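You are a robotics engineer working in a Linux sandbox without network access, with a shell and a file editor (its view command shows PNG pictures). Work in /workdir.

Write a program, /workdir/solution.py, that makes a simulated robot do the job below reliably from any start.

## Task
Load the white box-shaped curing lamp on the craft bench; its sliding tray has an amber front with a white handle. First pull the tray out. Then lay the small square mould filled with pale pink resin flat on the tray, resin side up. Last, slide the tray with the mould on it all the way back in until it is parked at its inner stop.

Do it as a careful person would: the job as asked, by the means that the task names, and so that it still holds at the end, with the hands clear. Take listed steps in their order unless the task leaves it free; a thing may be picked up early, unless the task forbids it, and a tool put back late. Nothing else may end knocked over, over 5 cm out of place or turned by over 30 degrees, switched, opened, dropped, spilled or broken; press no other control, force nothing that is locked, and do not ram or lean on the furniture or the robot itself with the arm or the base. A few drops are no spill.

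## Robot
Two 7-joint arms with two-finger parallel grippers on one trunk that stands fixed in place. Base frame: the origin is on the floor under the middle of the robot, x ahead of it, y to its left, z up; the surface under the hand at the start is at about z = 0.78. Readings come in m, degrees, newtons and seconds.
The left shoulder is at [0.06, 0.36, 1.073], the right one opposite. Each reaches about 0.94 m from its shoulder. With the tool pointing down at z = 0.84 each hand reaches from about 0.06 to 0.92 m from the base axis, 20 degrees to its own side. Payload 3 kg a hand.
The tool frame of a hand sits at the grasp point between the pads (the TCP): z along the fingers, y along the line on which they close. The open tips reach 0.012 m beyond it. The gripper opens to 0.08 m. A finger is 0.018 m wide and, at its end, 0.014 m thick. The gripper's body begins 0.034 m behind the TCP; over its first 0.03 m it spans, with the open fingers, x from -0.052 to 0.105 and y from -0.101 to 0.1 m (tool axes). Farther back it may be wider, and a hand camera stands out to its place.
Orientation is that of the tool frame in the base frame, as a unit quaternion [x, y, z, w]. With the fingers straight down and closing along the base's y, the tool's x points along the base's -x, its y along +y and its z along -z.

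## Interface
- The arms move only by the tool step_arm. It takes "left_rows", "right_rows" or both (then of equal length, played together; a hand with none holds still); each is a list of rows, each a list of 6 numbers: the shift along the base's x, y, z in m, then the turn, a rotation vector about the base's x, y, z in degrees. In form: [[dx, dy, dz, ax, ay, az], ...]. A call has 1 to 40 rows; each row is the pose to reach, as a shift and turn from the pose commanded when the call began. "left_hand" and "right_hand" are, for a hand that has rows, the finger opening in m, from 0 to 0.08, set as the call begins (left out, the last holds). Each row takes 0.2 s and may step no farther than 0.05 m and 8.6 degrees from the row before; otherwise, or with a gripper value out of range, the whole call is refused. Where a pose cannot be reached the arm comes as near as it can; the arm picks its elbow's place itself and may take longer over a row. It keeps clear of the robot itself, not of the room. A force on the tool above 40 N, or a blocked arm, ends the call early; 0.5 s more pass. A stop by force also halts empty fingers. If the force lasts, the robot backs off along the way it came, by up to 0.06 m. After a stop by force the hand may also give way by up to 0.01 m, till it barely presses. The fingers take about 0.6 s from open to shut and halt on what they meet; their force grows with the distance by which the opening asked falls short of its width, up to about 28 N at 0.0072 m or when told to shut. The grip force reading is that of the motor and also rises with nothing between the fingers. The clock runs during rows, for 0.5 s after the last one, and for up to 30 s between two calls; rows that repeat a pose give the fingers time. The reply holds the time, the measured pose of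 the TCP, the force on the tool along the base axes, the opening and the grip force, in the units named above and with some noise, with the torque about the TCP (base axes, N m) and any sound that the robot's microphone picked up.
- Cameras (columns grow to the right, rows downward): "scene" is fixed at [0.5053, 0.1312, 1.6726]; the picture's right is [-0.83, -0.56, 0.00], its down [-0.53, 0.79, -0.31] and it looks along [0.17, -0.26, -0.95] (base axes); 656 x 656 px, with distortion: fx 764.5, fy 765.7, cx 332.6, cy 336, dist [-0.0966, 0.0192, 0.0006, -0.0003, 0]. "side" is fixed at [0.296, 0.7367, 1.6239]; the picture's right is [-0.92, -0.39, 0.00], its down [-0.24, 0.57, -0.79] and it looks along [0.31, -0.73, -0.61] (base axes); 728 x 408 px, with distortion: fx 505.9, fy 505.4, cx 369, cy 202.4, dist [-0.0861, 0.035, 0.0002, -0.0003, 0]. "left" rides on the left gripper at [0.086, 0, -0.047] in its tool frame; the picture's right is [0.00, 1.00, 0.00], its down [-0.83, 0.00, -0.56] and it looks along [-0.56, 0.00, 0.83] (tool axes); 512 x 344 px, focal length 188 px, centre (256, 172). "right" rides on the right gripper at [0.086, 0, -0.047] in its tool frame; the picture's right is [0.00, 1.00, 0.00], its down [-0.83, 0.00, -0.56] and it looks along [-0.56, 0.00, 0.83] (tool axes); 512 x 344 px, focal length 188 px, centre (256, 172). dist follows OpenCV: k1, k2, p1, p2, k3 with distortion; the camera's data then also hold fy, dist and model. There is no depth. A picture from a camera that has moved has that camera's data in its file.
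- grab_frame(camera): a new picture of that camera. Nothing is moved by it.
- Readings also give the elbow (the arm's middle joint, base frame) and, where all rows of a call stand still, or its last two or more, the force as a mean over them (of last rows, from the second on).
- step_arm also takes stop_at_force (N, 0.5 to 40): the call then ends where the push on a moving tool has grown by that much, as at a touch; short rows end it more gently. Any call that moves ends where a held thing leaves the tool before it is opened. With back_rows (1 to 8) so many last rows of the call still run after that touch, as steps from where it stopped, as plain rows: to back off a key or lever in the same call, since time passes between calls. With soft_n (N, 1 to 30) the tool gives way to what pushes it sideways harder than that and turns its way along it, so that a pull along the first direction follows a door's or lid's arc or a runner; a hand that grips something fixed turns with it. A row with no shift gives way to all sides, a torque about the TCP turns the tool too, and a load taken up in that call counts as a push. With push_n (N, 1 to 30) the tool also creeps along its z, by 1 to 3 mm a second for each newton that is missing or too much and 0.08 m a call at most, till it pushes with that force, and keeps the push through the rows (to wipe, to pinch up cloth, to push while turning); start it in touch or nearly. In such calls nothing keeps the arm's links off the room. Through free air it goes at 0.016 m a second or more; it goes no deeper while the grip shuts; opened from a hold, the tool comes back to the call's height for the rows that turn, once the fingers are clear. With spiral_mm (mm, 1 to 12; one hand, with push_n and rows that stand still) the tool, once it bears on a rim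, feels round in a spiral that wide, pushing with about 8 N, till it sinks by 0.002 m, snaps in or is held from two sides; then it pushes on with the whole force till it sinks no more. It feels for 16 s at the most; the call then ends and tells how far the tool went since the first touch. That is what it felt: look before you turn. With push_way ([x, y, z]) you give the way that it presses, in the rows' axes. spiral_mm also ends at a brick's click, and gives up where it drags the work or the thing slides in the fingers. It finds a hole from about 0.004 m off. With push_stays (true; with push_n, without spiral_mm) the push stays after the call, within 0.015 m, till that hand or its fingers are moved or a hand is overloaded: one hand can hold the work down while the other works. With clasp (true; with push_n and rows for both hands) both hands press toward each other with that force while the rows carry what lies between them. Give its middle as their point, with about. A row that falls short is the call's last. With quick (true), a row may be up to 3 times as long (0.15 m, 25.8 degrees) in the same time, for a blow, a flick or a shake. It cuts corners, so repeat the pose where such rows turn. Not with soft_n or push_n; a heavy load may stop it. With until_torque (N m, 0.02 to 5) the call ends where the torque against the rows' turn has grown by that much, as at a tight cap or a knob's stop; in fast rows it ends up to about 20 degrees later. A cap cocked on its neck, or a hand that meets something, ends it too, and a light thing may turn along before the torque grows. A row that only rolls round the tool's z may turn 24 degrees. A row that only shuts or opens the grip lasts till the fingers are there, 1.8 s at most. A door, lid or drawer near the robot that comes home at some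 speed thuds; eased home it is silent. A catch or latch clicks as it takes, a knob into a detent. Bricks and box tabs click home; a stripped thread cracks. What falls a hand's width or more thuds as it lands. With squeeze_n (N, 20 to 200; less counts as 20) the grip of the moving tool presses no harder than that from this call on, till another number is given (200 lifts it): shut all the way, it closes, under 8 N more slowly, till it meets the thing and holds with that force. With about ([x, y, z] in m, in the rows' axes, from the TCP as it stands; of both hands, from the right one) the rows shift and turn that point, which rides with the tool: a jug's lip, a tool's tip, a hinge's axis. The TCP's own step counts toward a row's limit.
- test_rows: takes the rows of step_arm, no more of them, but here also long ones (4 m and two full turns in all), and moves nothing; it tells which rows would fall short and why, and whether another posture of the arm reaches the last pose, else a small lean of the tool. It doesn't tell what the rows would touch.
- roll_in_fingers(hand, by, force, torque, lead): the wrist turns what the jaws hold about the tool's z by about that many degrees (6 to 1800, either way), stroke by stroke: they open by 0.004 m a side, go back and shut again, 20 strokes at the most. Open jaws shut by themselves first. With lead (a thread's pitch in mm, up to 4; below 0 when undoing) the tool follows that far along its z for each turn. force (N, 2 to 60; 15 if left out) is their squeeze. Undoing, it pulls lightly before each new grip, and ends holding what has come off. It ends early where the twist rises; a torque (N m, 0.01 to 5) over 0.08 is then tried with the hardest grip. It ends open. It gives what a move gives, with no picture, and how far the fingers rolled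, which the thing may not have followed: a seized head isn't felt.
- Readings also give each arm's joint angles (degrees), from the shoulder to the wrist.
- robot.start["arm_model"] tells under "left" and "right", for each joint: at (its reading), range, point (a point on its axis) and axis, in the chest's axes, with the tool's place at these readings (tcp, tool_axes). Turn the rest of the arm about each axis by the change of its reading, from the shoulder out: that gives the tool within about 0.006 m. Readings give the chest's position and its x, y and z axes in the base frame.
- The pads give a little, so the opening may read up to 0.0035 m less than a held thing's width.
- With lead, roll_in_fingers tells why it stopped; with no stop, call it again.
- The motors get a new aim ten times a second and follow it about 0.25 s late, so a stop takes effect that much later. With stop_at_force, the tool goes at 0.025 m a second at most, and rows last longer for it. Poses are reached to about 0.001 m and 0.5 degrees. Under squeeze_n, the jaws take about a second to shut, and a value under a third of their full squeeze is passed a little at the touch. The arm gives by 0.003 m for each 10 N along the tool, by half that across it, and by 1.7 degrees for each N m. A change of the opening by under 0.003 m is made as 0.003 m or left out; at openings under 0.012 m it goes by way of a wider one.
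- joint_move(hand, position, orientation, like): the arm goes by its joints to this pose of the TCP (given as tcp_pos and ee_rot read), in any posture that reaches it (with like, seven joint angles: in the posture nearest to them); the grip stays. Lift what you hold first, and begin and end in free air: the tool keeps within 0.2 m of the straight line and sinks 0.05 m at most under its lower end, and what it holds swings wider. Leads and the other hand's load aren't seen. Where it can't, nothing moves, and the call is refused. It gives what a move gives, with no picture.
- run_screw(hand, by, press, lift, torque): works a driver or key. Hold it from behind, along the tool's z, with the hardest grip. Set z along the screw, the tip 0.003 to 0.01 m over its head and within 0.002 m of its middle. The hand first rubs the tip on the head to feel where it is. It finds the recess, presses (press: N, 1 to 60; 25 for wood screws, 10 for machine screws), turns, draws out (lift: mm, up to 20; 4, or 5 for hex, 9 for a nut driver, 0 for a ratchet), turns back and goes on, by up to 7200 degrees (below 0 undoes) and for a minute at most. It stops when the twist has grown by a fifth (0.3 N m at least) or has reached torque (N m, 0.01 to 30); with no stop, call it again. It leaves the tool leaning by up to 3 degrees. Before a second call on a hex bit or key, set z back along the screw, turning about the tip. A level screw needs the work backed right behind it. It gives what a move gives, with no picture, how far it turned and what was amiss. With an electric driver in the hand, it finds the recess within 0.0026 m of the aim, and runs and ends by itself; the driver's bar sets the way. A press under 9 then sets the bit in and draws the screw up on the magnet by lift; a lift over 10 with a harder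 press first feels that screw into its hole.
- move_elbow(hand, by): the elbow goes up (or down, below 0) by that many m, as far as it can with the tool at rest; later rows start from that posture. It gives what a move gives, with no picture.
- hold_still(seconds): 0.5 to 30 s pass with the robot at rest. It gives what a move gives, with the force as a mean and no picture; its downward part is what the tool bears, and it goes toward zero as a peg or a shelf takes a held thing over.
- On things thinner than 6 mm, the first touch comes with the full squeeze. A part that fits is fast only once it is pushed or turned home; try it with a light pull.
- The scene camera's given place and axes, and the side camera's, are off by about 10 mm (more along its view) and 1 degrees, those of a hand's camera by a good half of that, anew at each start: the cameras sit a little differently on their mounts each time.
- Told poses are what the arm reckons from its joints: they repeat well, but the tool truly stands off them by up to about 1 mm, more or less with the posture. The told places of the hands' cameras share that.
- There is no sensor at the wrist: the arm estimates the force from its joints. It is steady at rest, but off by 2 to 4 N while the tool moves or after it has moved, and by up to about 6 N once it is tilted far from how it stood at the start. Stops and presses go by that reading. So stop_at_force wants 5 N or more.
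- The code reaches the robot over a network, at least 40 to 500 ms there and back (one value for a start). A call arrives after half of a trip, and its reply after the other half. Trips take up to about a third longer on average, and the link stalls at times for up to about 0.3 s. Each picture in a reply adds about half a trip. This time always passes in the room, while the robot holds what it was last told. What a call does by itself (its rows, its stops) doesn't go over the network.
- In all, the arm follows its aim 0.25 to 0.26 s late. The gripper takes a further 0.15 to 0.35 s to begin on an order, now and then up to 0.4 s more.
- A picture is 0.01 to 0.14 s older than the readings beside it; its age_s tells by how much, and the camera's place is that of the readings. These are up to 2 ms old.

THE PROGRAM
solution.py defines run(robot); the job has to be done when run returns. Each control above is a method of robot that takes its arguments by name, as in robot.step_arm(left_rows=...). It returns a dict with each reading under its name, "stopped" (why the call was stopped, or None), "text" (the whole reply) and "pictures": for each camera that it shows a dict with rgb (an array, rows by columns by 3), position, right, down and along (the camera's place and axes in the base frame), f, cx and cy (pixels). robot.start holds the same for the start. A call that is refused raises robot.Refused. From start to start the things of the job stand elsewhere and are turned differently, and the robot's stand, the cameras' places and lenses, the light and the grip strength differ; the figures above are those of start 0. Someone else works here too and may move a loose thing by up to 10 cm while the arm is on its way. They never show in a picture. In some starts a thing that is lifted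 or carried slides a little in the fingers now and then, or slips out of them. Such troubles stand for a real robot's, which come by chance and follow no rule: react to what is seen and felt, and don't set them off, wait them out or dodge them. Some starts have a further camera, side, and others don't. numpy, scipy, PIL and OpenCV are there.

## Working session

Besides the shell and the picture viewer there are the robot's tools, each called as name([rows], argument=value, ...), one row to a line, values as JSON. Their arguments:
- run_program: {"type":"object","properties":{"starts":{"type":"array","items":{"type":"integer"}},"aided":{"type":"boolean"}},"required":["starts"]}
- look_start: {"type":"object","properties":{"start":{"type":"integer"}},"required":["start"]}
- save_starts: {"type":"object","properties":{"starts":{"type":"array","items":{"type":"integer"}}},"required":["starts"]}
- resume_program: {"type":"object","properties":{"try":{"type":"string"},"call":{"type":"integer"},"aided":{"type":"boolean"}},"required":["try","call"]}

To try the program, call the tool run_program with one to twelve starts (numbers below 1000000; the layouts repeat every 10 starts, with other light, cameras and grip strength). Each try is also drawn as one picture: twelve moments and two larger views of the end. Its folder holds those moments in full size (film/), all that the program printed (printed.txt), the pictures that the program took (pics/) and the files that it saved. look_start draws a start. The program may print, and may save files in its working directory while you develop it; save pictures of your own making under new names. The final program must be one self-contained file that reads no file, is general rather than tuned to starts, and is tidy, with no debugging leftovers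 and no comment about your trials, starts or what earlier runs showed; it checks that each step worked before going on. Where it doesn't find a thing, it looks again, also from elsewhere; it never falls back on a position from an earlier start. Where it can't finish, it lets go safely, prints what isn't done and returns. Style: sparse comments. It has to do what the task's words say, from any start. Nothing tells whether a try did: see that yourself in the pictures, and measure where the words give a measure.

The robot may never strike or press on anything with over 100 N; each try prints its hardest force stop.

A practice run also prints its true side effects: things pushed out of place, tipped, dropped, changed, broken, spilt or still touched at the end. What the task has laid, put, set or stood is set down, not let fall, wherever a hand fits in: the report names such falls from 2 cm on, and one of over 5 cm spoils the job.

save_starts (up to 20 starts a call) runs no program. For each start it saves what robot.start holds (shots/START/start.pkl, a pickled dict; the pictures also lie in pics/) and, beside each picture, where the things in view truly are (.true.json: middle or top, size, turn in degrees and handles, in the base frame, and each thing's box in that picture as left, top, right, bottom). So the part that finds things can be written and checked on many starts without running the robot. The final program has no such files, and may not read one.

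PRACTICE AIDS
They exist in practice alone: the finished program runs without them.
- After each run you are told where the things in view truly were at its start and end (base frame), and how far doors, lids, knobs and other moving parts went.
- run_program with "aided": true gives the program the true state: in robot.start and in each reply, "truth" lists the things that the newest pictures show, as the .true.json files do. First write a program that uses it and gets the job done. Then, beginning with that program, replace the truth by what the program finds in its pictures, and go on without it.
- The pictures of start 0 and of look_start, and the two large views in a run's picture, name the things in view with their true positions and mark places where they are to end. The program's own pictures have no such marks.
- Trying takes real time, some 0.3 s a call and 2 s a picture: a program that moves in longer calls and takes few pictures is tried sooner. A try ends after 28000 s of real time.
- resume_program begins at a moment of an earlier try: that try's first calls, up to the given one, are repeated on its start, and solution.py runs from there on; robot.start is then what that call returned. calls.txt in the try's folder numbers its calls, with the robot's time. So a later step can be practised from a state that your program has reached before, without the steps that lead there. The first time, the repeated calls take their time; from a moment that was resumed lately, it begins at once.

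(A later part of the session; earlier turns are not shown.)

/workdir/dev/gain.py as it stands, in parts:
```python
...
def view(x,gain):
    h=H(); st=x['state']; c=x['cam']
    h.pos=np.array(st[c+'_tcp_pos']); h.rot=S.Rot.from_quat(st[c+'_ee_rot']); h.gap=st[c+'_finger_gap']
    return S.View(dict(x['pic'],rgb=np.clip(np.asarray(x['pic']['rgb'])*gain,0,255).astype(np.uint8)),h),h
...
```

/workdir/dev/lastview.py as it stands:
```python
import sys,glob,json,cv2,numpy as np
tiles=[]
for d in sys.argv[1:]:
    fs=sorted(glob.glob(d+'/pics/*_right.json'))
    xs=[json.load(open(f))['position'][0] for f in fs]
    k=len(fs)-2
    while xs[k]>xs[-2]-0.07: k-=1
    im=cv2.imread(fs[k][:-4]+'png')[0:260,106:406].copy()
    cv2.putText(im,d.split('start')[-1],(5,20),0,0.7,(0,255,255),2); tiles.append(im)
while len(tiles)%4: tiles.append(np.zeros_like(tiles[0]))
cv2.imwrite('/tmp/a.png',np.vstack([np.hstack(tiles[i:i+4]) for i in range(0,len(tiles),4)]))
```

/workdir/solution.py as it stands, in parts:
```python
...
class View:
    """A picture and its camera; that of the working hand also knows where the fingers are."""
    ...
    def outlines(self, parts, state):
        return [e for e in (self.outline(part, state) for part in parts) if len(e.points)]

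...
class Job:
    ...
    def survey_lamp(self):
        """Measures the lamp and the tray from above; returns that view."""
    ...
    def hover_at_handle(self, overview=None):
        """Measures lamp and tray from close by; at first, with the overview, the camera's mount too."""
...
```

run_program(starts=[60,61,62,63,64,65,66,67,68,69])

```text
start 60: the program ran to its end; ended at 146 s after 91 calls; force stops 0; side effects: none; picture: runs/046_start60/film.png
truly, at the start (base frame, m): curing tray middle [0.944, -0.05, 0.797], slid to 0.0 (shut 0.0, open 0.115); filled resin mould middle [0.625, -0.04, 0.785], turned -98.0 degrees; rubber stamp middle [0.695, -0.36, 0.812], turned -112.0 degrees; brooch middle [0.692, -0.27, 0.785], turned -90.0 degrees; bangle middle [0.74, -0.2, 0.786], turned -90.0 degrees; label roll middle [0.688, 0.32, 0.805], turned -90.0 degrees; label roll middle [0.738, 0.268, 0.805], turned -90.0 degrees; heart bead board middle [0.702, 0.175, 0.783], turned -76.0 degrees; ink pad middle [0.78, -0.38, 0.787], turned -81.0 degrees; ultrasonic cleaner start button middle [0.864, -0.328, 0.828], slid to -0.0 (shut 0.0, open 0.002); spent label roll middle [0.698, 0.388, 0.805], turned -90.0 degrees; heat press heat dial middle [0.832, 0.176, 0.838], turned to 0.0 degrees (shut 0.0, open 180.0); fish bead board middle [0.722, 0.075, 0.783], turned -109.0 degrees; heat press switch middle [0.824, 0.315, 0.83], turned to -0.0 degrees (shut 0.0, open 20.0); order card middle [0.74, -0.5, 0.78], turned -90.0 degrees; ultrasonic cleaner lid middle [0.944, -0.3, 0.869], turned to -0.0 degrees (shut 0.0, open 100.0)
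truly, at the end (base frame, m): curing tray middle [0.944, -0.05, 0.797], slid to 0.0 (shut 0.0, open 0.115); filled resin mould middle [0.979, -0.05, 0.794], turned -90.0 degrees; fish bead board middle [0.722, 0.075, 0.783], turned -109.0 degrees; uv lamp start button middle [0.944, -0.095, 0.865], slid to -0.0 (shut 0.0, open 0.002); bangle middle [0.74, -0.2, 0.786], turned -90.0 degrees; heat press heat dial middle [0.832, 0.176, 0.838], turned to 0.0 degrees (shut 0.0, open 180.0); heart bead board middle [0.702, 0.175, 0.783], turned -76.0 degrees; uv lamp middle [0.985, -0.05, 0.822], turned -91.0 degrees; brooch middle [0.692, -0.27, 0.785], turned -90.0 degrees; ultrasonic cleaner start button middle [0.864, -0.328, 0.828], slid to -0.0 (shut 0.0, open 0.002); ultrasonic cleaner lid middle [0.944, -0.3, 0.869], turned to -0.0 degrees (shut 0.0, open 100.0); label roll middle [0.738, 0.268, 0.805], turned -90.0 degrees; rubber stamp middle [0.695, -0.36, 0.812], turned -112.0 degrees; ultrasonic cleaner middle [0.94, -0.3, 0.823], turned -90.0 degrees; spent label roll middle [0.698, 0.388, 0.805], turned -90.0 degrees; label roll middle [0.688, 0.32, 0.805], turned -90.0 degrees
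truly, parts that move: curing tray slides from 0 (shut) to 115 (open) mm: 0 at the start, 0 to 113.4 on the way, 0 at the end; ultrasonic cleaner start button slides from 0 (shut) to 2 (open) mm: -0 at the start, -0 to -0 on the way, -0 at the end; heat press heat dial turns from 0 (shut) to 180 (open) degrees: 0 at the start, 0 to 0 on the way, 0 at the end; heat press switch turns from 0 (shut) to 20 (open) degrees: -0 at the start, -0 to -0 on the way, -0 at the end; ultrasonic cleaner lid turns from 0 (shut) to 100 (open) degrees: -0 at the start, -0 to -0 on the way, -0 at the end; press lever turns from 0 (shut) to 32 (open) degrees: -0 at the start, -0 to -0 on the way, -0 at the end; uv lamp start button slides from 0 (shut) to 2 (open) mm: -0 at the start, -0 to -0 on the way, -0 at the end
Setback: the handle is not where it was
Setback: the handle is not where it was
Done.

start 61: the program ran to its end; ended at 114 s after 82 calls; force stops 0; side effects: none; picture: runs/046_start61/film.png
truly, at the start (base frame, m): curing tray middle [0.894, -0.1, 0.797], slid to 0.0 (shut 0.0, open 0.115); filled resin mould middle [0.574, -0.22, 0.785], turned -136.0 degrees; rubber stamp middle [0.645, -0.41, 0.812], turned -112.0 degrees; brooch middle [0.642, -0.32, 0.785], turned -90.0 degrees; heart bead board middle [0.652, 0.125, 0.783], turned -76.0 degrees; fish bead board middle [0.672, 0.025, 0.783], turned -109.0 degrees; label roll middle [0.688, 0.218, 0.805], turned -90.0 degrees; bangle middle [0.69, -0.25, 0.786], turned -90.0 degrees; label roll middle [0.638, 0.27, 0.805], turned -90.0 degrees; heat press heat dial middle [0.782, 0.126, 0.838], turned to 0.0 degrees (shut 0.0, open 180.0); ink pad middle [0.73, -0.43, 0.787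], turned -81.0 degrees; ultrasonic cleaner start button middle [0.814, -0.378, 0.828], slid to -0.0 (shut 0.0, open 0.002); spent label roll middle [0.648, 0.338, 0.805], turned -90.0 degrees; heat press switch middle [0.774, 0.265, 0.83], turned to -0.0 degrees (shut 0.0, open 20.0); order card middle [0.69, -0.55, 0.78], turned -90.0 degrees; ultrasonic cleaner lid middle [0.894, -0.35, 0.869], turned to -0.0 degrees (shut 0.0, open 100.0)
truly, at the end (base frame, m): curing tray middle [0.894, -0.101, 0.797], slid to 0.0 (shut 0.0, open 0.115); filled resin mould middle [0.928, -0.103, 0.794], turned -91.0 degrees; fish bead board middle [0.672, 0.025, 0.783], turned -109.0 degrees; uv lamp start button middle [0.895, -0.146, 0.865], slid to -0.0 (shut 0.0, open 0.002); bangle middle [0.69, -0.25, 0.786], turned -90.0 degrees; heat press heat dial middle [0.782, 0.126, 0.838], turned to 0.0 degrees (shut 0.0, open 180.0); brooch middle [0.642, -0.32, 0.785], turned -90.0 degrees; uv lamp middle [0.935, -0.102, 0.822], turned -91.0 degrees; heart bead board middle [0.652, 0.125, 0.783], turned -76.0 degrees; ultrasonic cleaner start button middle [0.814, -0.378, 0.828], slid to -0.0 (shut 0.0, open 0.002); ultrasonic cleaner lid middle [0.894, -0.35, 0.869], turned to -0.0 degrees (shut 0.0, open 100.0); spent label roll middle [0.648, 0.338, 0.805], turned -90.0 degrees; rubber stamp middle [0.645, -0.41, 0.812], turned -112.0 degrees; press lever middle [0.783, 0.53, 0.996], turned to -0.0 degrees (shut 0.0, open 32.0); pin back middle [0.66, 0.425, 0.786], turned -90.0 degrees; label roll middle [0.688, 0.218, 0.805], turned -90.0 degrees
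truly, parts that move: curing tray slides from 0 (shut) to 115 (open) mm: 0 at the start, 0 to 112.5 on the way, 0 at the end; heat press heat dial turns from 0 (shut) to 180 (open) degrees: 0 at the start, 0 to 0 on the way, 0 at the end; ultrasonic cleaner start button slides from 0 (shut) to 2 (open) mm: -0 at the start, -0 to -0 on the way, -0 at the end; heat press switch turns from 0 (shut) to 20 (open) degrees: -0 at the start, -0 to -0 on the way, -0 at the end; ultrasonic cleaner lid turns from 0 (shut) to 100 (open) degrees: -0 at the start, -0 to -0 on the way, -0 at the end; press lever turns from 0 (shut) to 32 (open) degrees: -0 at the start, -0 to -0 on the way, -0 at the end; uv lamp start button slides from 0 (shut) to 2 (open) mm: -0 at the start, -0 to -0 on the way, -0 at the end
Done.

start 62: the program ran to its end; ended at 124 s after 100 calls; force stops 0; side effects: none; picture: runs/046_start62/film.png
truly, at the start (base frame, m): curing tray middle [0.894, 0.0, 0.797], slid to 0.0 (shut 0.0, open 0.115); filled resin mould middle [0.58, -0.082, 0.785], turned -47.0 degrees; heart bead board middle [0.652, 0.225, 0.783], turned -76.0 degrees; rubber stamp middle [0.645, -0.31, 0.812], turned -112.0 degrees; brooch middle [0.642, -0.22, 0.785], turned -90.0 degrees; fish bead board middle [0.672, 0.125, 0.783], turned -109.0 degrees; label roll middle [0.638, 0.37, 0.805], turned -90.0 degrees; label roll middle [0.688, 0.318, 0.805], turned -90.0 degrees; bangle middle [0.69, -0.15, 0.786], turned -90.0 degrees; heat press heat dial middle [0.782, 0.226, 0.838], turned to 0.0 degrees (shut 0.0, open 180.0); spent label roll middle [0.648, 0.438, 0.805], turned -90.0 degrees; ink pad middle [0.73, -0.33, 0.787], turned -81.0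 degrees; heat press switch middle [0.774, 0.365, 0.83], turned to -0.0 degrees (shut 0.0, open 20.0); ultrasonic cleaner start button middle [0.814, -0.278, 0.828], slid to -0.0 (shut 0.0, open 0.002); order card middle [0.69, -0.45, 0.78], turned -90.0 degrees; pin back middle [0.66, 0.525, 0.786], turned -90.0 degrees
truly, at the end (base frame, m): curing tray middle [0.894, -0.001, 0.797], slid to 0.0 (shut 0.0, open 0.115); filled resin mould middle [0.929, -0.002, 0.794], turned 0.0 degrees; fish bead board middle [0.672, 0.125, 0.783], turned -109.0 degrees; bangle middle [0.69, -0.15, 0.786], turned -90.0 degrees; uv lamp start button middle [0.895, -0.046, 0.865], slid to -0.0 (shut 0.0, open 0.002); heat press heat dial middle [0.782, 0.226, 0.838], turned to 0.0 degrees (shut 0.0, open 180.0); brooch middle [0.642, -0.22, 0.785], turned -90.0 degrees; uv lamp middle [0.936, -0.001, 0.822], turned -90.0 degrees; heart bead board middle [0.652, 0.225, 0.783], turned -76.0 degrees; label roll middle [0.638, 0.37, 0.805], turned -90.0 degrees; spent label roll middle [0.648, 0.438, 0.805], turned -90.0 degrees; ultrasonic cleaner start button middle [0.814, -0.278, 0.828], slid to -0.0 (shut 0.0, open 0.002); ultrasonic cleaner lid middle [0.894, -0.25, 0.869], turned to -0.0 degrees (shut 0.0, open 100.0); rubber stamp middle [0.645, -0.31, 0.812], turned -112.0 degrees; label roll middle [0.688, 0.318, 0.805], turned -90.0 degrees; ultrasonic cleaner middle [0.89, -0.25, 0.823], turned -90.0 degrees
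truly, parts that move: curing tray slides from 0 (shut) to 115 (open) mm: 0 at the start, 0 to 113.4 on the way, 0 at the end; heat press heat dial turns from 0 (shut) to 180 (open) degrees: 0 at the start, 0 to 0 on the way, 0 at the end; heat press switch turns from 0 (shut) to 20 (open) degrees: -0 at the start, -0 to -0 on the way, -0 at the end; ultrasonic cleaner start button slides from 0 (shut) to 2 (open) mm: -0 at the start, -0 to -0 on the way, -0 at the end; press lever turns from 0 (shut) to 32 (open) degrees: -0 at the start, -0 to -0 on the way, -0 at the end; ultrasonic cleaner lid turns from 0 (shut) to 100 (open) degrees: -0 at the start, -0 to -0 on the way, -0 at the end; calculator clear key slides from 0 (shut) to 2 (open) mm: -0 at the start, -0 to -0 on the way, -0 at the end; uv lamp start button slides from 0 (shut) to 2 (open) mm: -0 at the start, -0 to -0 on the way, -0 at the end
Setback: the mould is not where it was
Done.

start 63: the program ran to its end; ended at 122 s after 83 calls; force stops 0; side effects: none; picture: runs/046_start63/film.png
truly, at the start (base frame, m): curing tray middle [0.894, -0.05, 0.797], slid to 0.0 (shut 0.0, open 0.115); filled resin mould middle [0.46, -0.019, 0.785], turned 148.0 degrees; heart bead board middle [0.652, 0.175, 0.783], turned -76.0 degrees; label roll middle [0.688, 0.268, 0.805], turned -90.0 degrees; heat press heat dial middle [0.782, 0.176, 0.838], turned to 0.0 degrees (shut 0.0, open 180.0); fish bead board middle [0.672, 0.075, 0.783], turned -109.0 degrees; label roll middle [0.638, 0.32, 0.805], turned -90.0 degrees; heat press switch middle [0.774, 0.315, 0.83], turned to -0.0 degrees (shut 0.0, open 20.0); spent label roll middle [0.648, 0.388, 0.805], turned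 -90.0 degrees; rubber stamp middle [0.645, -0.36, 0.812], turned -112.0 degrees; brooch middle [0.642, -0.27, 0.785], turned -90.0 degrees; bangle middle [0.69, -0.2, 0.786], turned -90.0 degrees; heat press middle [0.883, 0.24, 0.821], turned -90.0 degrees; ink pad middle [0.73, -0.38, 0.787], turned -81.0 degrees; pin back middle [0.66, 0.475, 0.786], turned -90.0 degrees; ultrasonic cleaner start button middle [0.814, -0.328, 0.828], slid to -0.0 (shut 0.0, open 0.002)
truly, at the end (base frame, m): curing tray middle [0.896, -0.049, 0.797], slid to 0.0 (shut 0.0, open 0.115); filled resin mould middle [0.93, -0.049, 0.794], turned 180.0 degrees; fish bead board middle [0.672, 0.075, 0.783], turned -109.0 degrees; uv lamp start button middle [0.896, -0.094, 0.865], slid to -0.0 (shut 0.0, open 0.002); bangle middle [0.69, -0.2, 0.786], turned -90.0 degrees; heat press heat dial middle [0.782, 0.176, 0.838], turned to 0.0 degrees (shut 0.0, open 180.0); heart bead board middle [0.652, 0.175, 0.783], turned -76.0 degrees; uv lamp middle [0.937, -0.05, 0.822], turned -91.0 degrees; brooch middle [0.642, -0.27, 0.785], turned -90.0 degrees; spent label roll middle [0.648, 0.388, 0.805], turned -90.0 degrees; ultrasonic cleaner start button middle [0.814, -0.328, 0.828], slid to -0.0 (shut 0.0, open 0.002); label roll middle [0.638, 0.32, 0.805], turned -90.0 degrees; ultrasonic cleaner lid middle [0.894, -0.3, 0.869], turned to -0.0 degrees (shut 0.0, open 100.0); label roll middle [0.688, 0.268, 0.805], turned -90.0 degrees; rubber stamp middle [0.645, -0.36, 0.812], turned -112.0 degrees; pin back middle [0.66, 0.475, 0.786], turned -90.0 degrees
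truly, parts that move: curing tray slides from 0 (shut) to 115 (open) mm: 0 at the start, 0 to 111.9 on the way, 0 at the end; heat press heat dial turns from 0 (shut) to 180 (open) degrees: 0 at the start, 0 to 0 on the way, 0 at the end; heat press switch turns from 0 (shut) to 20 (open) degrees: -0 at the start, -0 to -0 on the way, -0 at the end; ultrasonic cleaner start button slides from 0 (shut) to 2 (open) mm: -0 at the start, -0 to -0 on the way, -0 at the end; press lever turns from 0 (shut) to 32 (open) degrees: -0 at the start, -0 to -0 on the way, -0 at the end; ultrasonic cleaner lid turns from 0 (shut) to 100 (open) degrees: -0 at the start, -0 to -0 on the way, -0 at the end; uv lamp start button slides from 0 (shut) to 2 (open) mm: -0 at the start, -0 to -0 on the way, -0 at the end
Done.

start 64: the program ran to its end; ended at 132 s after 84 calls; force stops 0; side effects: none; picture: runs/046_start64/film.png
truly, at the start (base frame, m): curing tray middle [0.894, -0.05, 0.797], slid to 0.0 (shut 0.0, open 0.115); filled resin mould middle [0.463, -0.143, 0.785], turned -78.0 degrees; heart bead board middle [0.652, 0.175, 0.783], turned -76.0 degrees; heat press heat dial middle [0.782, 0.176, 0.838], turned to 0.0 degrees (shut 0.0, open 180.0); label roll middle [0.688, 0.268, 0.805], turned -90.0 degrees; fish bead board middle [0.672, 0.075, 0.783], turned -109.0 degrees; brooch middle [0.642, -0.27, 0.785], turned -90.0 degrees; rubber stamp middle [0.645, -0.36, 0.812], turned -112.0 degrees; label roll middle [0.638, 0.32, 0.805], turned -90.0 degrees; bangle middle [0.69, -0.2, 0.786], turned -90.0 degrees; heat press switch middle [0.774, 0.315, 0.83], turned to -0.0 degrees (shut 0.0, open 20.0); ink pad middle [0.73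, -0.38, 0.787], turned -81.0 degrees; spent label roll middle [0.648, 0.388, 0.805], turned -90.0 degrees; ultrasonic cleaner start button middle [0.814, -0.328, 0.828], slid to -0.0 (shut 0.0, open 0.002); heat press middle [0.883, 0.24, 0.821], turned -90.0 degrees; order card middle [0.69, -0.5, 0.78], turned -90.0 degrees
truly, at the end (base frame, m): curing tray middle [0.897, -0.049, 0.797], slid to 0.0 (shut 0.0, open 0.115); filled resin mould middle [0.93, -0.049, 0.794], turned -91.0 degrees; fish bead board middle [0.672, 0.075, 0.783], turned -109.0 degrees; uv lamp start button middle [0.897, -0.094, 0.865], slid to -0.0 (shut 0.0, open 0.002); bangle middle [0.69, -0.2, 0.786], turned -90.0 degrees; heat press heat dial middle [0.782, 0.176, 0.838], turned to 0.0 degrees (shut 0.0, open 180.0); heart bead board middle [0.652, 0.175, 0.783], turned -76.0 degrees; uv lamp middle [0.938, -0.05, 0.822], turned -91.0 degrees; brooch middle [0.642, -0.27, 0.785], turned -90.0 degrees; spent label roll middle [0.648, 0.388, 0.805], turned -90.0 degrees; ultrasonic cleaner start button middle [0.814, -0.328, 0.828], slid to -0.0 (shut 0.0, open 0.002); label roll middle [0.638, 0.32, 0.805], turned -90.0 degrees; ultrasonic cleaner lid middle [0.894, -0.3, 0.869], turned to -0.0 degrees (shut 0.0, open 100.0); label roll middle [0.688, 0.268, 0.805], turned -90.0 degrees; rubber stamp middle [0.645, -0.36, 0.812], turned -112.0 degrees; pin back middle [0.66, 0.475, 0.786], turned -90.0 degrees
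truly, parts that move: curing tray slides from 0 (shut) to 115 (open) mm: 0 at the start, 0 to 114 on the way, 0 at the end; heat press heat dial turns from 0 (shut) to 180 (open) degrees: 0 at the start, 0 to 0 on the way, 0 at the end; heat press switch turns from 0 (shut) to 20 (open) degrees: -0 at the start, -0 to -0 on the way, -0 at the end; ultrasonic cleaner start button slides from 0 (shut) to 2 (open) mm: -0 at the start, -0 to -0 on the way, -0 at the end; ultrasonic cleaner lid turns from 0 (shut) to 100 (open) degrees: -0 at the start, -0 to -0 on the way, -0 at the end; uv lamp start button slides from 0 (shut) to 2 (open) mm: -0 at the start, -0 to -0 on the way, -0 at the end; press lever turns from 0 (shut) to 32 (open) degrees: -0 at the start, -0 to -0 on the way, -0 at the end
Done.

start 65: the program ran to its end; ended at 150 s after 112 calls; force stops 0; side effects: none; picture: runs/046_start65/film.png
truly, at the start (base frame, m): curing tray middle [0.894, -0.05, 0.797], slid to 0.0 (shut 0.0, open 0.115); filled resin mould middle [0.605, -0.101, 0.785], turned 58.0 degrees; rubber stamp middle [0.645, -0.36, 0.812], turned -112.0 degrees; brooch middle [0.642, -0.27, 0.785], turned -90.0 degrees; label roll middle [0.638, 0.32, 0.805], turned -90.0 degrees; heart bead board middle [0.652, 0.175, 0.783], turned -76.0 degrees; label roll middle [0.688, 0.268, 0.805], turned -90.0 degrees; bangle middle [0.69, -0.2, 0.786], turned -90.0 degrees; spent label roll middle [0.648, 0.388, 0.805], turned -90.0 degrees; fish bead board middle [0.672, 0.075, 0.783], turned -109.0 degrees; heat press heat dial middle [0.782, 0.176, 0.838], turned to 0.0 degrees (shut 0.0, open 180.0); heat press switch middle [0.774, 0.315, 0.83],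 turned to -0.0 degrees (shut 0.0, open 20.0); ink pad middle [0.73, -0.38, 0.787], turned -81.0 degrees; order card middle [0.69, -0.5, 0.78], turned -90.0 degrees; ultrasonic cleaner start button middle [0.814, -0.328, 0.828], slid to -0.0 (shut 0.0, open 0.002); pin back middle [0.66, 0.475, 0.786], turned -90.0 degrees
truly, at the end (base frame, m): curing tray middle [0.894, -0.05, 0.797], slid to 0.0 (shut 0.0, open 0.115); filled resin mould middle [0.928, -0.05, 0.794], turned 90.0 degrees; fish bead board middle [0.672, 0.075, 0.783], turned -109.0 degrees; uv lamp start button middle [0.895, -0.095, 0.865], slid to -0.0 (shut 0.0, open 0.002); bangle middle [0.69, -0.2, 0.786], turned -90.0 degrees; heat press heat dial middle [0.782, 0.176, 0.838], turned to 0.0 degrees (shut 0.0, open 180.0); uv lamp middle [0.935, -0.05, 0.822], turned -90.0 degrees; brooch middle [0.642, -0.27, 0.785], turned -90.0 degrees; heart bead board middle [0.652, 0.175, 0.783], turned -76.0 degrees; spent label roll middle [0.648, 0.388, 0.805], turned -90.0 degrees; ultrasonic cleaner start button middle [0.814, -0.328, 0.828], slid to -0.0 (shut 0.0, open 0.002); ultrasonic cleaner lid middle [0.894, -0.3, 0.869], turned to -0.0 degrees (shut 0.0, open 100.0); label roll middle [0.638, 0.32, 0.805], turned -90.0 degrees; rubber stamp middle [0.645, -0.36, 0.812], turned -112.0 degrees; label roll middle [0.688, 0.268, 0.805], turned -90.0 degrees; pin back middle [0.66, 0.475, 0.786], turned -90.0 degrees
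truly, parts that move: curing tray slides from 0 (shut) to 115 (open) mm: 0 at the start, 0 to 113.6 on the way, 0 at the end; heat press heat dial turns from 0 (shut) to 180 (open) degrees: 0 at the start, 0 to 0 on the way, 0 at the end; heat press switch turns from 0 (shut) to 20 (open) degrees: -0 at the start, -0 to -0 on the way, -0 at the end; ultrasonic cleaner start button slides from 0 (shut) to 2 (open) mm: -0 at the start, -0 to -0 on the way, -0 at the end; press lever turns from 0 (shut) to 32 (open) degrees: -0 at the start, -0 to -0 on the way, -0 at the end; ultrasonic cleaner lid turns from 0 (shut) to 100 (open) degrees: -0 at the start, -0 to -0 on the way, -0 at the end; uv lamp start button slides from 0 (shut) to 2 (open) mm: -0 at the start, -0 to -0 on the way, -0 at the end
Setback: stopped in row 4 (right hand): the held thing left the tool; the commanded pose is now the measured one
Done.

start 66: the program ran to its end; ended at 123 s after 85 calls; force stops 0; side effects: none; picture: runs/046_start66/film.png
truly, at the start (base frame, m): curing tray middle [0.894, -0.1, 0.797], slid to 0.0 (shut 0.0, open 0.115); filled resin mould middle [0.565, -0.213, 0.785], turned 93.0 degrees; rubber stamp middle [0.645, -0.41, 0.812], turned -112.0 degrees; heart bead board middle [0.652, 0.125, 0.783], turned -76.0 degrees; heat press heat dial middle [0.782, 0.126, 0.838], turned to 0.0 degrees (shut 0.0, open 180.0); label roll middle [0.688, 0.218, 0.805], turned -90.0 degrees; fish bead board middle [0.672, 0.025, 0.783], turned -109.0 degrees; brooch middle [0.642, -0.32, 0.785], turned -90.0 degrees; label roll middle [0.638, 0.27, 0.805], turned -90.0 degrees; heat press switch middle [0.774, 0.265, 0.83], turned to -0.0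 degrees (shut 0.0, open 20.0); ink pad middle [0.73, -0.43, 0.787], turned -81.0 degrees; spent label roll middle [0.648, 0.338, 0.805], turned -90.0 degrees; order card middle [0.69, -0.55, 0.78], turned -90.0 degrees; bangle middle [0.69, -0.25, 0.786], turned -90.0 degrees; ultrasonic cleaner start button middle [0.814, -0.378, 0.828], slid to -0.0 (shut 0.0, open 0.002); heat press middle [0.883, 0.19, 0.821], turned -90.0 degrees
truly, at the end (base frame, m): curing tray middle [0.893, -0.1, 0.797], slid to 0.0 (shut 0.0, open 0.115); filled resin mould middle [0.926, -0.1, 0.794], turned 89.0 degrees; fish bead board middle [0.672, 0.025, 0.783], turned -109.0 degrees; uv lamp start button middle [0.894, -0.145, 0.865], slid to -0.0 (shut 0.0, open 0.002); bangle middle [0.69, -0.25, 0.786], turned -90.0 degrees; heat press heat dial middle [0.782, 0.126, 0.838], turned to 0.0 degrees (shut 0.0, open 180.0); uv lamp middle [0.934, -0.1, 0.822], turned -91.0 degrees; brooch middle [0.642, -0.32, 0.785], turned -90.0 degrees; heart bead board middle [0.652, 0.125, 0.783], turned -76.0 degrees; ultrasonic cleaner start button middle [0.814, -0.378, 0.828], slid to -0.0 (shut 0.0, open 0.002); ultrasonic cleaner lid middle [0.894, -0.35, 0.869], turned to -0.0 degrees (shut 0.0, open 100.0); spent label roll middle [0.648, 0.338, 0.805], turned -90.0 degrees; press lever middle [0.783, 0.53, 0.996], turned to -0.0 degrees (shut 0.0, open 32.0); rubber stamp middle [0.645, -0.41, 0.812], turned -112.0 degrees; label roll middle [0.688, 0.218, 0.805], turned -90.0 degrees; pin back middle [0.66, 0.425, 0.786], turned -90.0 degrees
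truly, parts that move: curing tray slides from 0 (shut) to 115 (open) mm: 0 at the start, 0 to 114.9 on the way, 0 at the end; heat press heat dial turns from 0 (shut) to 180 (open) degrees: 0 at the start, 0 to 0 on the way, 0 at the end; heat press switch turns from 0 (shut) to 20 (open) degrees: -0 at the start, -0 to -0 on the way, -0 at the end; ultrasonic cleaner start button slides from 0 (shut) to 2 (open) mm: -0 at the start, -0 to -0 on the way, -0 at the end; press lever turns from 0 (shut) to 32 (open) degrees: -0 at the start, -0 to -0 on the way, -0 at the end; calculator clear key slides from 0 (shut) to 2 (open) mm: -0 at the start, -0 to -0 on the way, -0 at the end; calculator one key slides from 0 (shut) to 2 (open) mm: -0 at the start, -0 to -0 on the way, -0 at the end; ultrasonic cleaner lid turns from 0 (shut) to 100 (open) degrees: -0 at the start, -0 to -0 on the way, -0 at the end
Done.

start 67: the program ran to its end; ended at 124 s after 88 calls; force stops 0; side effects: none; picture: runs/046_start67/film.png
truly, at the start (base frame, m): curing tray middle [0.894, -0.1, 0.797], slid to 0.0 (shut 0.0, open 0.115); filled resin mould middle [0.465, -0.121, 0.785], turned -124.0 degrees; heart bead board middle [0.652, 0.125, 0.783], turned -76.0 degrees; label roll middle [0.688, 0.218, 0.805], turned -90.0 degrees; label roll middle [0.638, 0.27, 0.805], turned -90.0 degrees; fish bead board middle [0.672, 0.025, 0.783], turned -109.0 degrees; brooch middle [0.642, -0.32, 0.785], turned -90.0 degrees; heat press heat dial middle [0.782, 0.126, 0.838], turned to 0.0 degrees (shut 0.0, open 180.0); bangle middle [0.69, -0.25, 0.786], turned -90.0 degrees; rubber stamp middle [0.645, -0.41, 0.812], turned -112.0 degrees; spent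 label roll middle [0.648, 0.338, 0.805], turned -90.0 degrees; heat press switch middle [0.774, 0.265, 0.83], turned to -0.0 degrees (shut 0.0, open 20.0); ink pad middle [0.73, -0.43, 0.787], turned -81.0 degrees; pin back middle [0.66, 0.425, 0.786], turned -90.0 degrees; ultrasonic cleaner start button middle [0.814, -0.378, 0.828], slid to -0.0 (shut 0.0, open 0.002); heat press middle [0.883, 0.19, 0.821], turned -90.0 degrees
truly, at the end (base frame, m): curing tray middle [0.893, -0.1, 0.797], slid to 0.0 (shut 0.0, open 0.115); filled resin mould middle [0.927, -0.101, 0.794], turned -91.0 degrees; fish bead board middle [0.672, 0.025, 0.783], turned -109.0 degrees; uv lamp start button middle [0.893, -0.145, 0.865], slid to -0.0 (shut 0.0, open 0.002); bangle middle [0.69, -0.25, 0.786], turned -90.0 degrees; heat press heat dial middle [0.782, 0.126, 0.838], turned to 0.0 degrees (shut 0.0, open 180.0); brooch middle [0.642, -0.32, 0.785], turned -90.0 degrees; uv lamp middle [0.934, -0.101, 0.822], turned -91.0 degrees; heart bead board middle [0.652, 0.125, 0.783], turned -76.0 degrees; ultrasonic cleaner start button middle [0.814, -0.378, 0.828], slid to -0.0 (shut 0.0, open 0.002); ultrasonic cleaner lid middle [0.894, -0.35, 0.869], turned to -0.0 degrees (shut 0.0, open 100.0); spent label roll middle [0.648, 0.338, 0.805], turned -90.0 degrees; press lever middle [0.783, 0.53, 0.996], turned to -0.0 degrees (shut 0.0, open 32.0); rubber stamp middle [0.645, -0.41, 0.812], turned -112.0 degrees; pin back middle [0.66, 0.425, 0.786], turned -90.0 degrees; label roll middle [0.688, 0.218, 0.805], turned -90.0 degrees
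truly, parts that move: curing tray slides from 0 (shut) to 115 (open) mm: 0 at the start, 0 to 115 on the way, 0 at the end; heat press heat dial turns from 0 (shut) to 180 (open) degrees: 0 at the start, 0 to 0 on the way, 0 at the end; heat press switch turns from 0 (shut) to 20 (open) degrees: -0 at the start, -0 to -0 on the way, -0 at the end; ultrasonic cleaner start button slides from 0 (shut) to 2 (open) mm: -0 at the start, -0 to -0 on the way, -0 at the end; press lever turns from 0 (shut) to 32 (open) degrees: -0 at the start, -0 to -0 on the way, -0 at the end; ultrasonic cleaner lid turns from 0 (shut) to 100 (open) degrees: -0 at the start, -0 to -0 on the way, -0 at the end; uv lamp start button slides from 0 (shut) to 2 (open) mm: -0 at the start, -0 to -0 on the way, -0 at the end
Done.

start 68: the program ran to its end; ended at 174 s after 129 calls; force stops 0; side effects: none; picture: runs/046_start68/film.png
truly, at the start (base frame, m): curing tray middle [0.944, -0.05, 0.797], slid to 0.0 (shut 0.0, open 0.115); filled resin mould middle [0.554, -0.043, 0.785], turned -21.0 degrees; brooch middle [0.692, -0.27, 0.785], turned -90.0 degrees; rubber stamp middle [0.695, -0.36, 0.812], turned -112.0 degrees; label roll middle [0.688, 0.32, 0.805], turned -90.0 degrees; label roll middle [0.738, 0.268, 0.805], turned -90.0 degrees; heart bead board middle [0.702, 0.175, 0.783], turned -76.0 degrees; bangle middle [0.74, -0.2, 0.786], turned -90.0 degrees; spent label roll middle [0.698, 0.388, 0.805], turned -90.0 degrees; heat press heat dial middle [0.832, 0.176, 0.838], turned to 0.0 degrees (shut 0.0, open 180.0); heat press switch middle [0.824, 0.315, 0.83], turned to -0.0 degrees (shut 0.0, open 20.0); fish bead board middle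 [0.722, 0.075, 0.783], turned -109.0 degrees; ink pad middle [0.78, -0.38, 0.787], turned -81.0 degrees; ultrasonic cleaner start button middle [0.864, -0.328, 0.828], slid to -0.0 (shut 0.0, open 0.002); order card middle [0.74, -0.5, 0.78], turned -90.0 degrees; pin back middle [0.71, 0.475, 0.786], turned -90.0 degrees
truly, at the end (base frame, m): curing tray middle [0.944, -0.05, 0.797], slid to 0.0 (shut 0.0, open 0.115); filled resin mould middle [0.98, -0.049, 0.794], turned -1.0 degrees; fish bead board middle [0.722, 0.075, 0.783], turned -109.0 degrees; uv lamp start button middle [0.945, -0.095, 0.865], slid to -0.0 (shut 0.0, open 0.002); bangle middle [0.74, -0.2, 0.786], turned -90.0 degrees; heat press heat dial middle [0.832, 0.176, 0.838], turned to 0.0 degrees (shut 0.0, open 180.0); heart bead board middle [0.702, 0.175, 0.783], turned -76.0 degrees; uv lamp middle [0.985, -0.05, 0.822], turned -91.0 degrees; brooch middle [0.692, -0.27, 0.785], turned -90.0 degrees; ultrasonic cleaner start button middle [0.864, -0.328, 0.828], slid to -0.0 (shut 0.0, open 0.002); ultrasonic cleaner lid middle [0.944, -0.3, 0.869], turned to -0.0 degrees (shut 0.0, open 100.0); label roll middle [0.738, 0.268, 0.805], turned -90.0 degrees; rubber stamp middle [0.695, -0.36, 0.812], turned -112.0 degrees; ultrasonic cleaner middle [0.94, -0.3, 0.823], turned -90.0 degrees; spent label roll middle [0.698, 0.388, 0.805], turned -90.0 degrees; label roll middle [0.688, 0.32, 0.805], turned -90.0 degrees
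truly, parts that move: curing tray slides from 0 (shut) to 115 (open) mm: 0 at the start, 0 to 113.2 on the way, 0 at the end; heat press heat dial turns from 0 (shut) to 180 (open) degrees: 0 at the start, 0 to 0 on the way, 0 at the end; heat press switch turns from 0 (shut) to 20 (open) degrees: -0 at the start, -0 to -0 on the way, -0 at the end; ultrasonic cleaner start button slides from 0 (shut) to 2 (open) mm: -0 at the start, -0 to -0 on the way, -0 at the end; ultrasonic cleaner lid turns from 0 (shut) to 100 (open) degrees: -0 at the start, -0 to -0 on the way, -0 at the end; calculator clear key slides from 0 (shut) to 2 (open) mm: -0 at the start, -0 to -0 on the way, -0 at the end; press lever turns from 0 (shut) to 32 (open) degrees: -0 at the start, -0 to -0 on the way, -0 at the end; uv lamp start button slides from 0 (shut) to 2 (open) mm: -0 at the start, -0 to -0 on the way, -0 at the end
Setback: the mould is not where it was
Setback: stopped in row 10 (right hand): the held thing left the tool; the commanded pose is now the measured one
Done.

start 69: the program ran to its end; ended at 113 s after 79 calls; force stops 0; side effects: none; picture: runs/046_start69/film.png
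truly, at the start (base frame, m): curing tray middle [0.894, 0.0, 0.797], slid to 0.0 (shut 0.0, open 0.115); filled resin mould middle [0.545, -0.102, 0.785], turned 113.0 degrees; heat press heat dial middle [0.782, 0.226, 0.838], turned to 0.0 degrees (shut 0.0, open 180.0); heart bead board middle [0.652, 0.225, 0.783], turned -76.0 degrees; fish bead board middle [0.672, 0.125, 0.783], turned -109.0 degrees; label roll middle [0.688, 0.318, 0.805], turned -90.0 degrees; rubber stamp middle [0.645, -0.31, 0.812], turned -112.0 degrees; brooch middle [0.642, -0.22, 0.785], turned -90.0 degrees; label roll middle [0.638, 0.37, 0.805], turned -90.0 degrees; heat press switch middle [0.774, 0.365, 0.83], turned to -0.0 degrees (shut 0.0, open 20.0); bangle middle [0.69, -0.15, 0.786], turned -90.0 degrees; spent label roll middle [0.648, 0.438, 0.805], turned -90.0 degrees; ink pad middle [0.73, -0.33, 0.787], turned -81.0 degrees; heat press middle [0.883, 0.29, 0.821], turned -90.0 degrees; ultrasonic cleaner start button middle [0.814, -0.278, 0.828], slid to -0.0 (shut 0.0, open 0.002); order card middle [0.69, -0.45, 0.78], turned -90.0 degrees
truly, at the end (base frame, m): curing tray middle [0.893, 0.001, 0.797], slid to 0.0 (shut 0.0, open 0.115); filled resin mould middle [0.926, 0.001, 0.794], turned 89.0 degrees; fish bead board middle [0.672, 0.125, 0.783], turned -109.0 degrees; uv lamp start button middle [0.894, -0.044, 0.865], slid to -0.0 (shut 0.0, open 0.002); bangle middle [0.69, -0.15, 0.786], turned -90.0 degrees; heat press heat dial middle [0.782, 0.226, 0.838], turned to 0.0 degrees (shut 0.0, open 180.0); heart bead board middle [0.652, 0.225, 0.783], turned -76.0 degrees; uv lamp middle [0.935, 0.001, 0.822], turned -91.0 degrees; brooch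 middle [0.642, -0.22, 0.785], turned -90.0 degrees; label roll middle [0.638, 0.37, 0.805], turned -90.0 degrees; spent label roll middle [0.648, 0.438, 0.805], turned -90.0 degrees; ultrasonic cleaner start button middle [0.814, -0.278, 0.828], slid to -0.0 (shut 0.0, open 0.002); ultrasonic cleaner lid middle [0.894, -0.25, 0.869], turned to -0.0 degrees (shut 0.0, open 100.0); label roll middle [0.688, 0.318, 0.805], turned -90.0 degrees; rubber stamp middle [0.645, -0.31, 0.812], turned -112.0 degrees; ultrasonic cleaner middle [0.89, -0.25, 0.823], turned -90.0 degrees
truly, parts that move: curing tray slides from 0 (shut) to 115 (open) mm: 0 at the start, 0 to 113.6 on the way, 0 at the end; heat press heat dial turns from 0 (shut) to 180 (open) degrees: 0 at the start, 0 to 0 on the way, 0 at the end; heat press switch turns from 0 (shut) to 20 (open) degrees: -0 at the start, -0 to -0 on the way, -0 at the end; ultrasonic cleaner start button slides from 0 (shut) to 2 (open) mm: -0 at the start, -0 to -0 on the way, -0 at the end; press lever turns from 0 (shut) to 32 (open) degrees: -0 at the start, -0 to -0 on the way, -0 at the end; ultrasonic cleaner lid turns from 0 (shut) to 100 (open) degrees: -0 at the start, -0 to -0 on the way, -0 at the end; calculator clear key slides from 0 (shut) to 2 (open) mm: -0 at the start, -0 to -0 on the way, -0 at the end; uv lamp start button slides from 0 (shut) to 2 (open) mm: -0 at the start, -0 to -0 on the way, -0 at the end
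Done.
```

```bash
cd /workdir && cp dev/part2.py dev/part2_v8.py && cp dev/part1.py dev/part1_v8.py && python3 dev/lastview.py runs/046_* && cp /tmp/a.png /tmp/b.png && python3 - <<'E'
import glob,cv2,numpy as np
fs=sorted(glob.glob('runs/046_start60/pics/*_right.png'))
print([f[-13:-10] for f in fs])
t=[]
for f in fs[1:]:
    im=cv2.resize(cv2.imread(f),None,fx=0.5,fy=0.5,interpolation=cv2.INTER_AREA); cv2.putText(im,f[-13:-10],(5,20),0,0.7,(0,255,255),2); t.append(im)
while len(t)%6: t.append(t[0]*0)
cv2.imwrite('/tmp/a.png',np.vstack([np.hstack(t[i:i+6]) for i in range(0,len(t),6)]))
E
```

```text
['000', '007', '009', '013', '015', '019', '021', '028', '030', '033', '035', '038', '040', '046', '049', '053', '061', '064', '071', '080', '083', '090', '093', '095', '098', '100', '103', '109']
```

View /tmp/b.png

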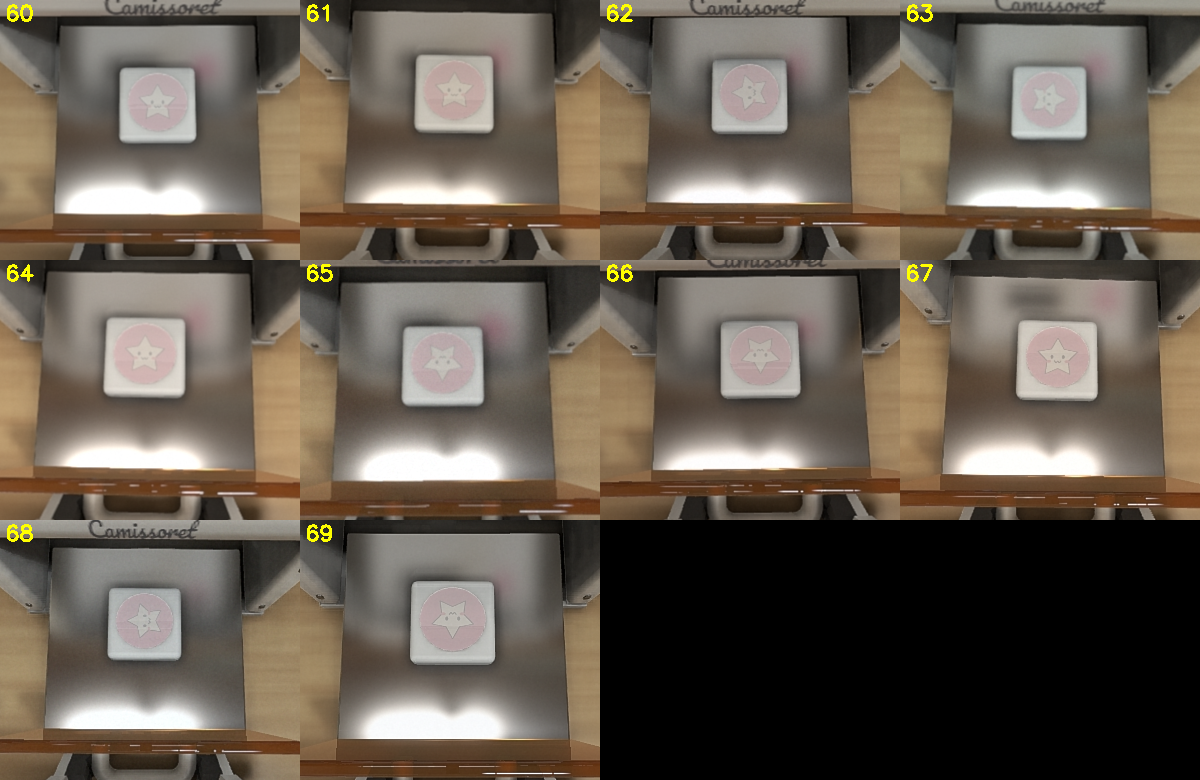

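View /tmp/a.png

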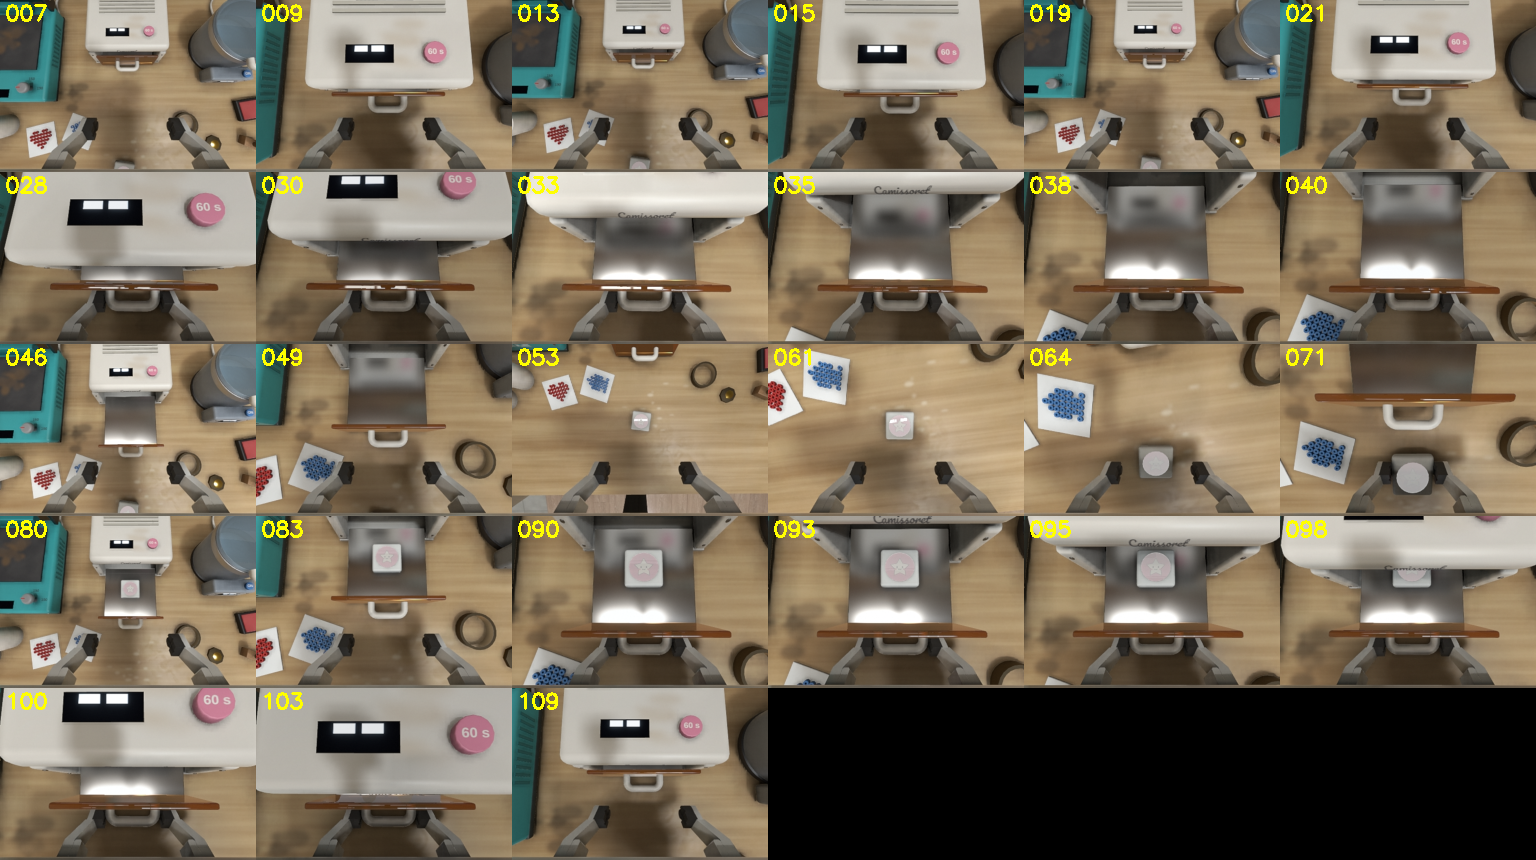

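```bash
cd /workdir && cat > dev/replay.py <<'E'
import sys,glob,json,cv2,numpy as np
sys.path.insert(0,'/workdir')
import solution as S
np.set_printoptions(precision=4,suppress=True,linewidth=200)
class H: pass
def mount(d):
    p=json.load(open(d+'/pics/000_right.json')); A=np.array([p['right'],p['down'],p['along']])
    return A@np.diag([-1,1,-1.])
M=np.array([[0,1,0],[-0.8261,0,-0.5635],[-0.5635,0,0.8261]])
def load(f,gap=0.08):
    p=json.load(open(f)); p['rgb']=cv2.imread(f[:-4]+'png')[...,::-1]
    A=np.array([p['right'],p['down'],p['along']]); h=H(); h.rot=S.Rot.from_matrix(A.T@M)
    h.pos=np.array(p['position'])-h.rot.apply([0.086,0,-0.047]); h.gap=gap
    return S.View(p,h)
def draw(v,parts,s,z=2):
    im=cv2.resize(v.rgb.astype(np.uint8)[...,::-1].copy(),None,fx=z,fy=z,interpolation=cv2.INTER_CUBIC)
    for e in v.outlines(parts,s):
        for p in e.pixels: cv2.circle(im,tuple(int(round((a+0.5)*z-0.5)) for a in p),1,(0,255,0),-1)
    return im
class FH:
    sign=-1
    def __init__(s,fs): s.fs=list(fs); s.pos=np.zeros(3)
    def rise_to(s,*a): pass
    def go(s,p,*a,**k): s.pos=p
    def look(s): s.view=load(s.fs.pop(0)); return s.view
def job(d):
    j=S.Job.__new__(S.Job); j.state=np.zeros(15); j.state[S.LAMP]=[0.88,-0.05,0.78,0]; j.spotted=True; j.calibrated=False; j.home=None
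    j.hand=FH(sorted(glob.glob(d+'/pics/*_right.json'))[1:]); return j
def show(s): return f'mount {(s[:6]*[1e3,1e3,1e3,57.3,57.3,57.3]).round(1)} lamp {s[6:10]} open {s[10]:.4f}'
if __name__=='__main__':
    j=job(sys.argv[1]); T=[]
    for k in range(3):
        o=j.survey_lamp(); print('survey',show(j.state),'tcp',o.tcp)
        if k==0: T.append(draw(o,S.PADS+S.BODY+S.TRAY,j.state))
        try: j.hover_at_handle(o); print('hover ',show(j.state),'tcp',j.hand.view.tcp); T.append(draw(j.hand.view,S.PADS+S.BODY+S.TRAY,j.state)); break
        except S.Trouble as e: print(e,'tcp',j.hand.view.tcp)
    cv2.imwrite('/tmp/a.png',np.vstack(T))
E
python3 dev/replay.py runs/046_start60
```

```text
survey mount [ -5.1  -2.6 -11.8   0.   -0.    0. ] lamp [ 0.9129 -0.0498  0.784   0.0005] open -0.0124 tcp [ 0.7755 -0.0573  0.9407]
the handle is not where it was tcp [ 0.8664 -0.05    0.8538]
survey mount [ -5.1  -2.7 -11.8   0.   -0.    0. ] lamp [ 0.9132 -0.05    0.7838  0.0004] open -0.0123 tcp [ 0.7675 -0.049   0.9441]
the handle is not where it was tcp [ 0.867  -0.0494  0.8533]
survey mount [ -5.1  -2.7 -11.8   0.   -0.    0. ] lamp [ 0.9129 -0.05    0.7841  0.0011] open -0.0014 tcp [ 0.7679 -0.0503  0.944 ]
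hover  mount [ -5.   -4.2 -10.9  -0.9  -0.    0.1] lamp [ 0.9114 -0.0502  0.7811 -0.0002] open 0.0003 tcp [ 0.8559 -0.0497  0.8549]
```

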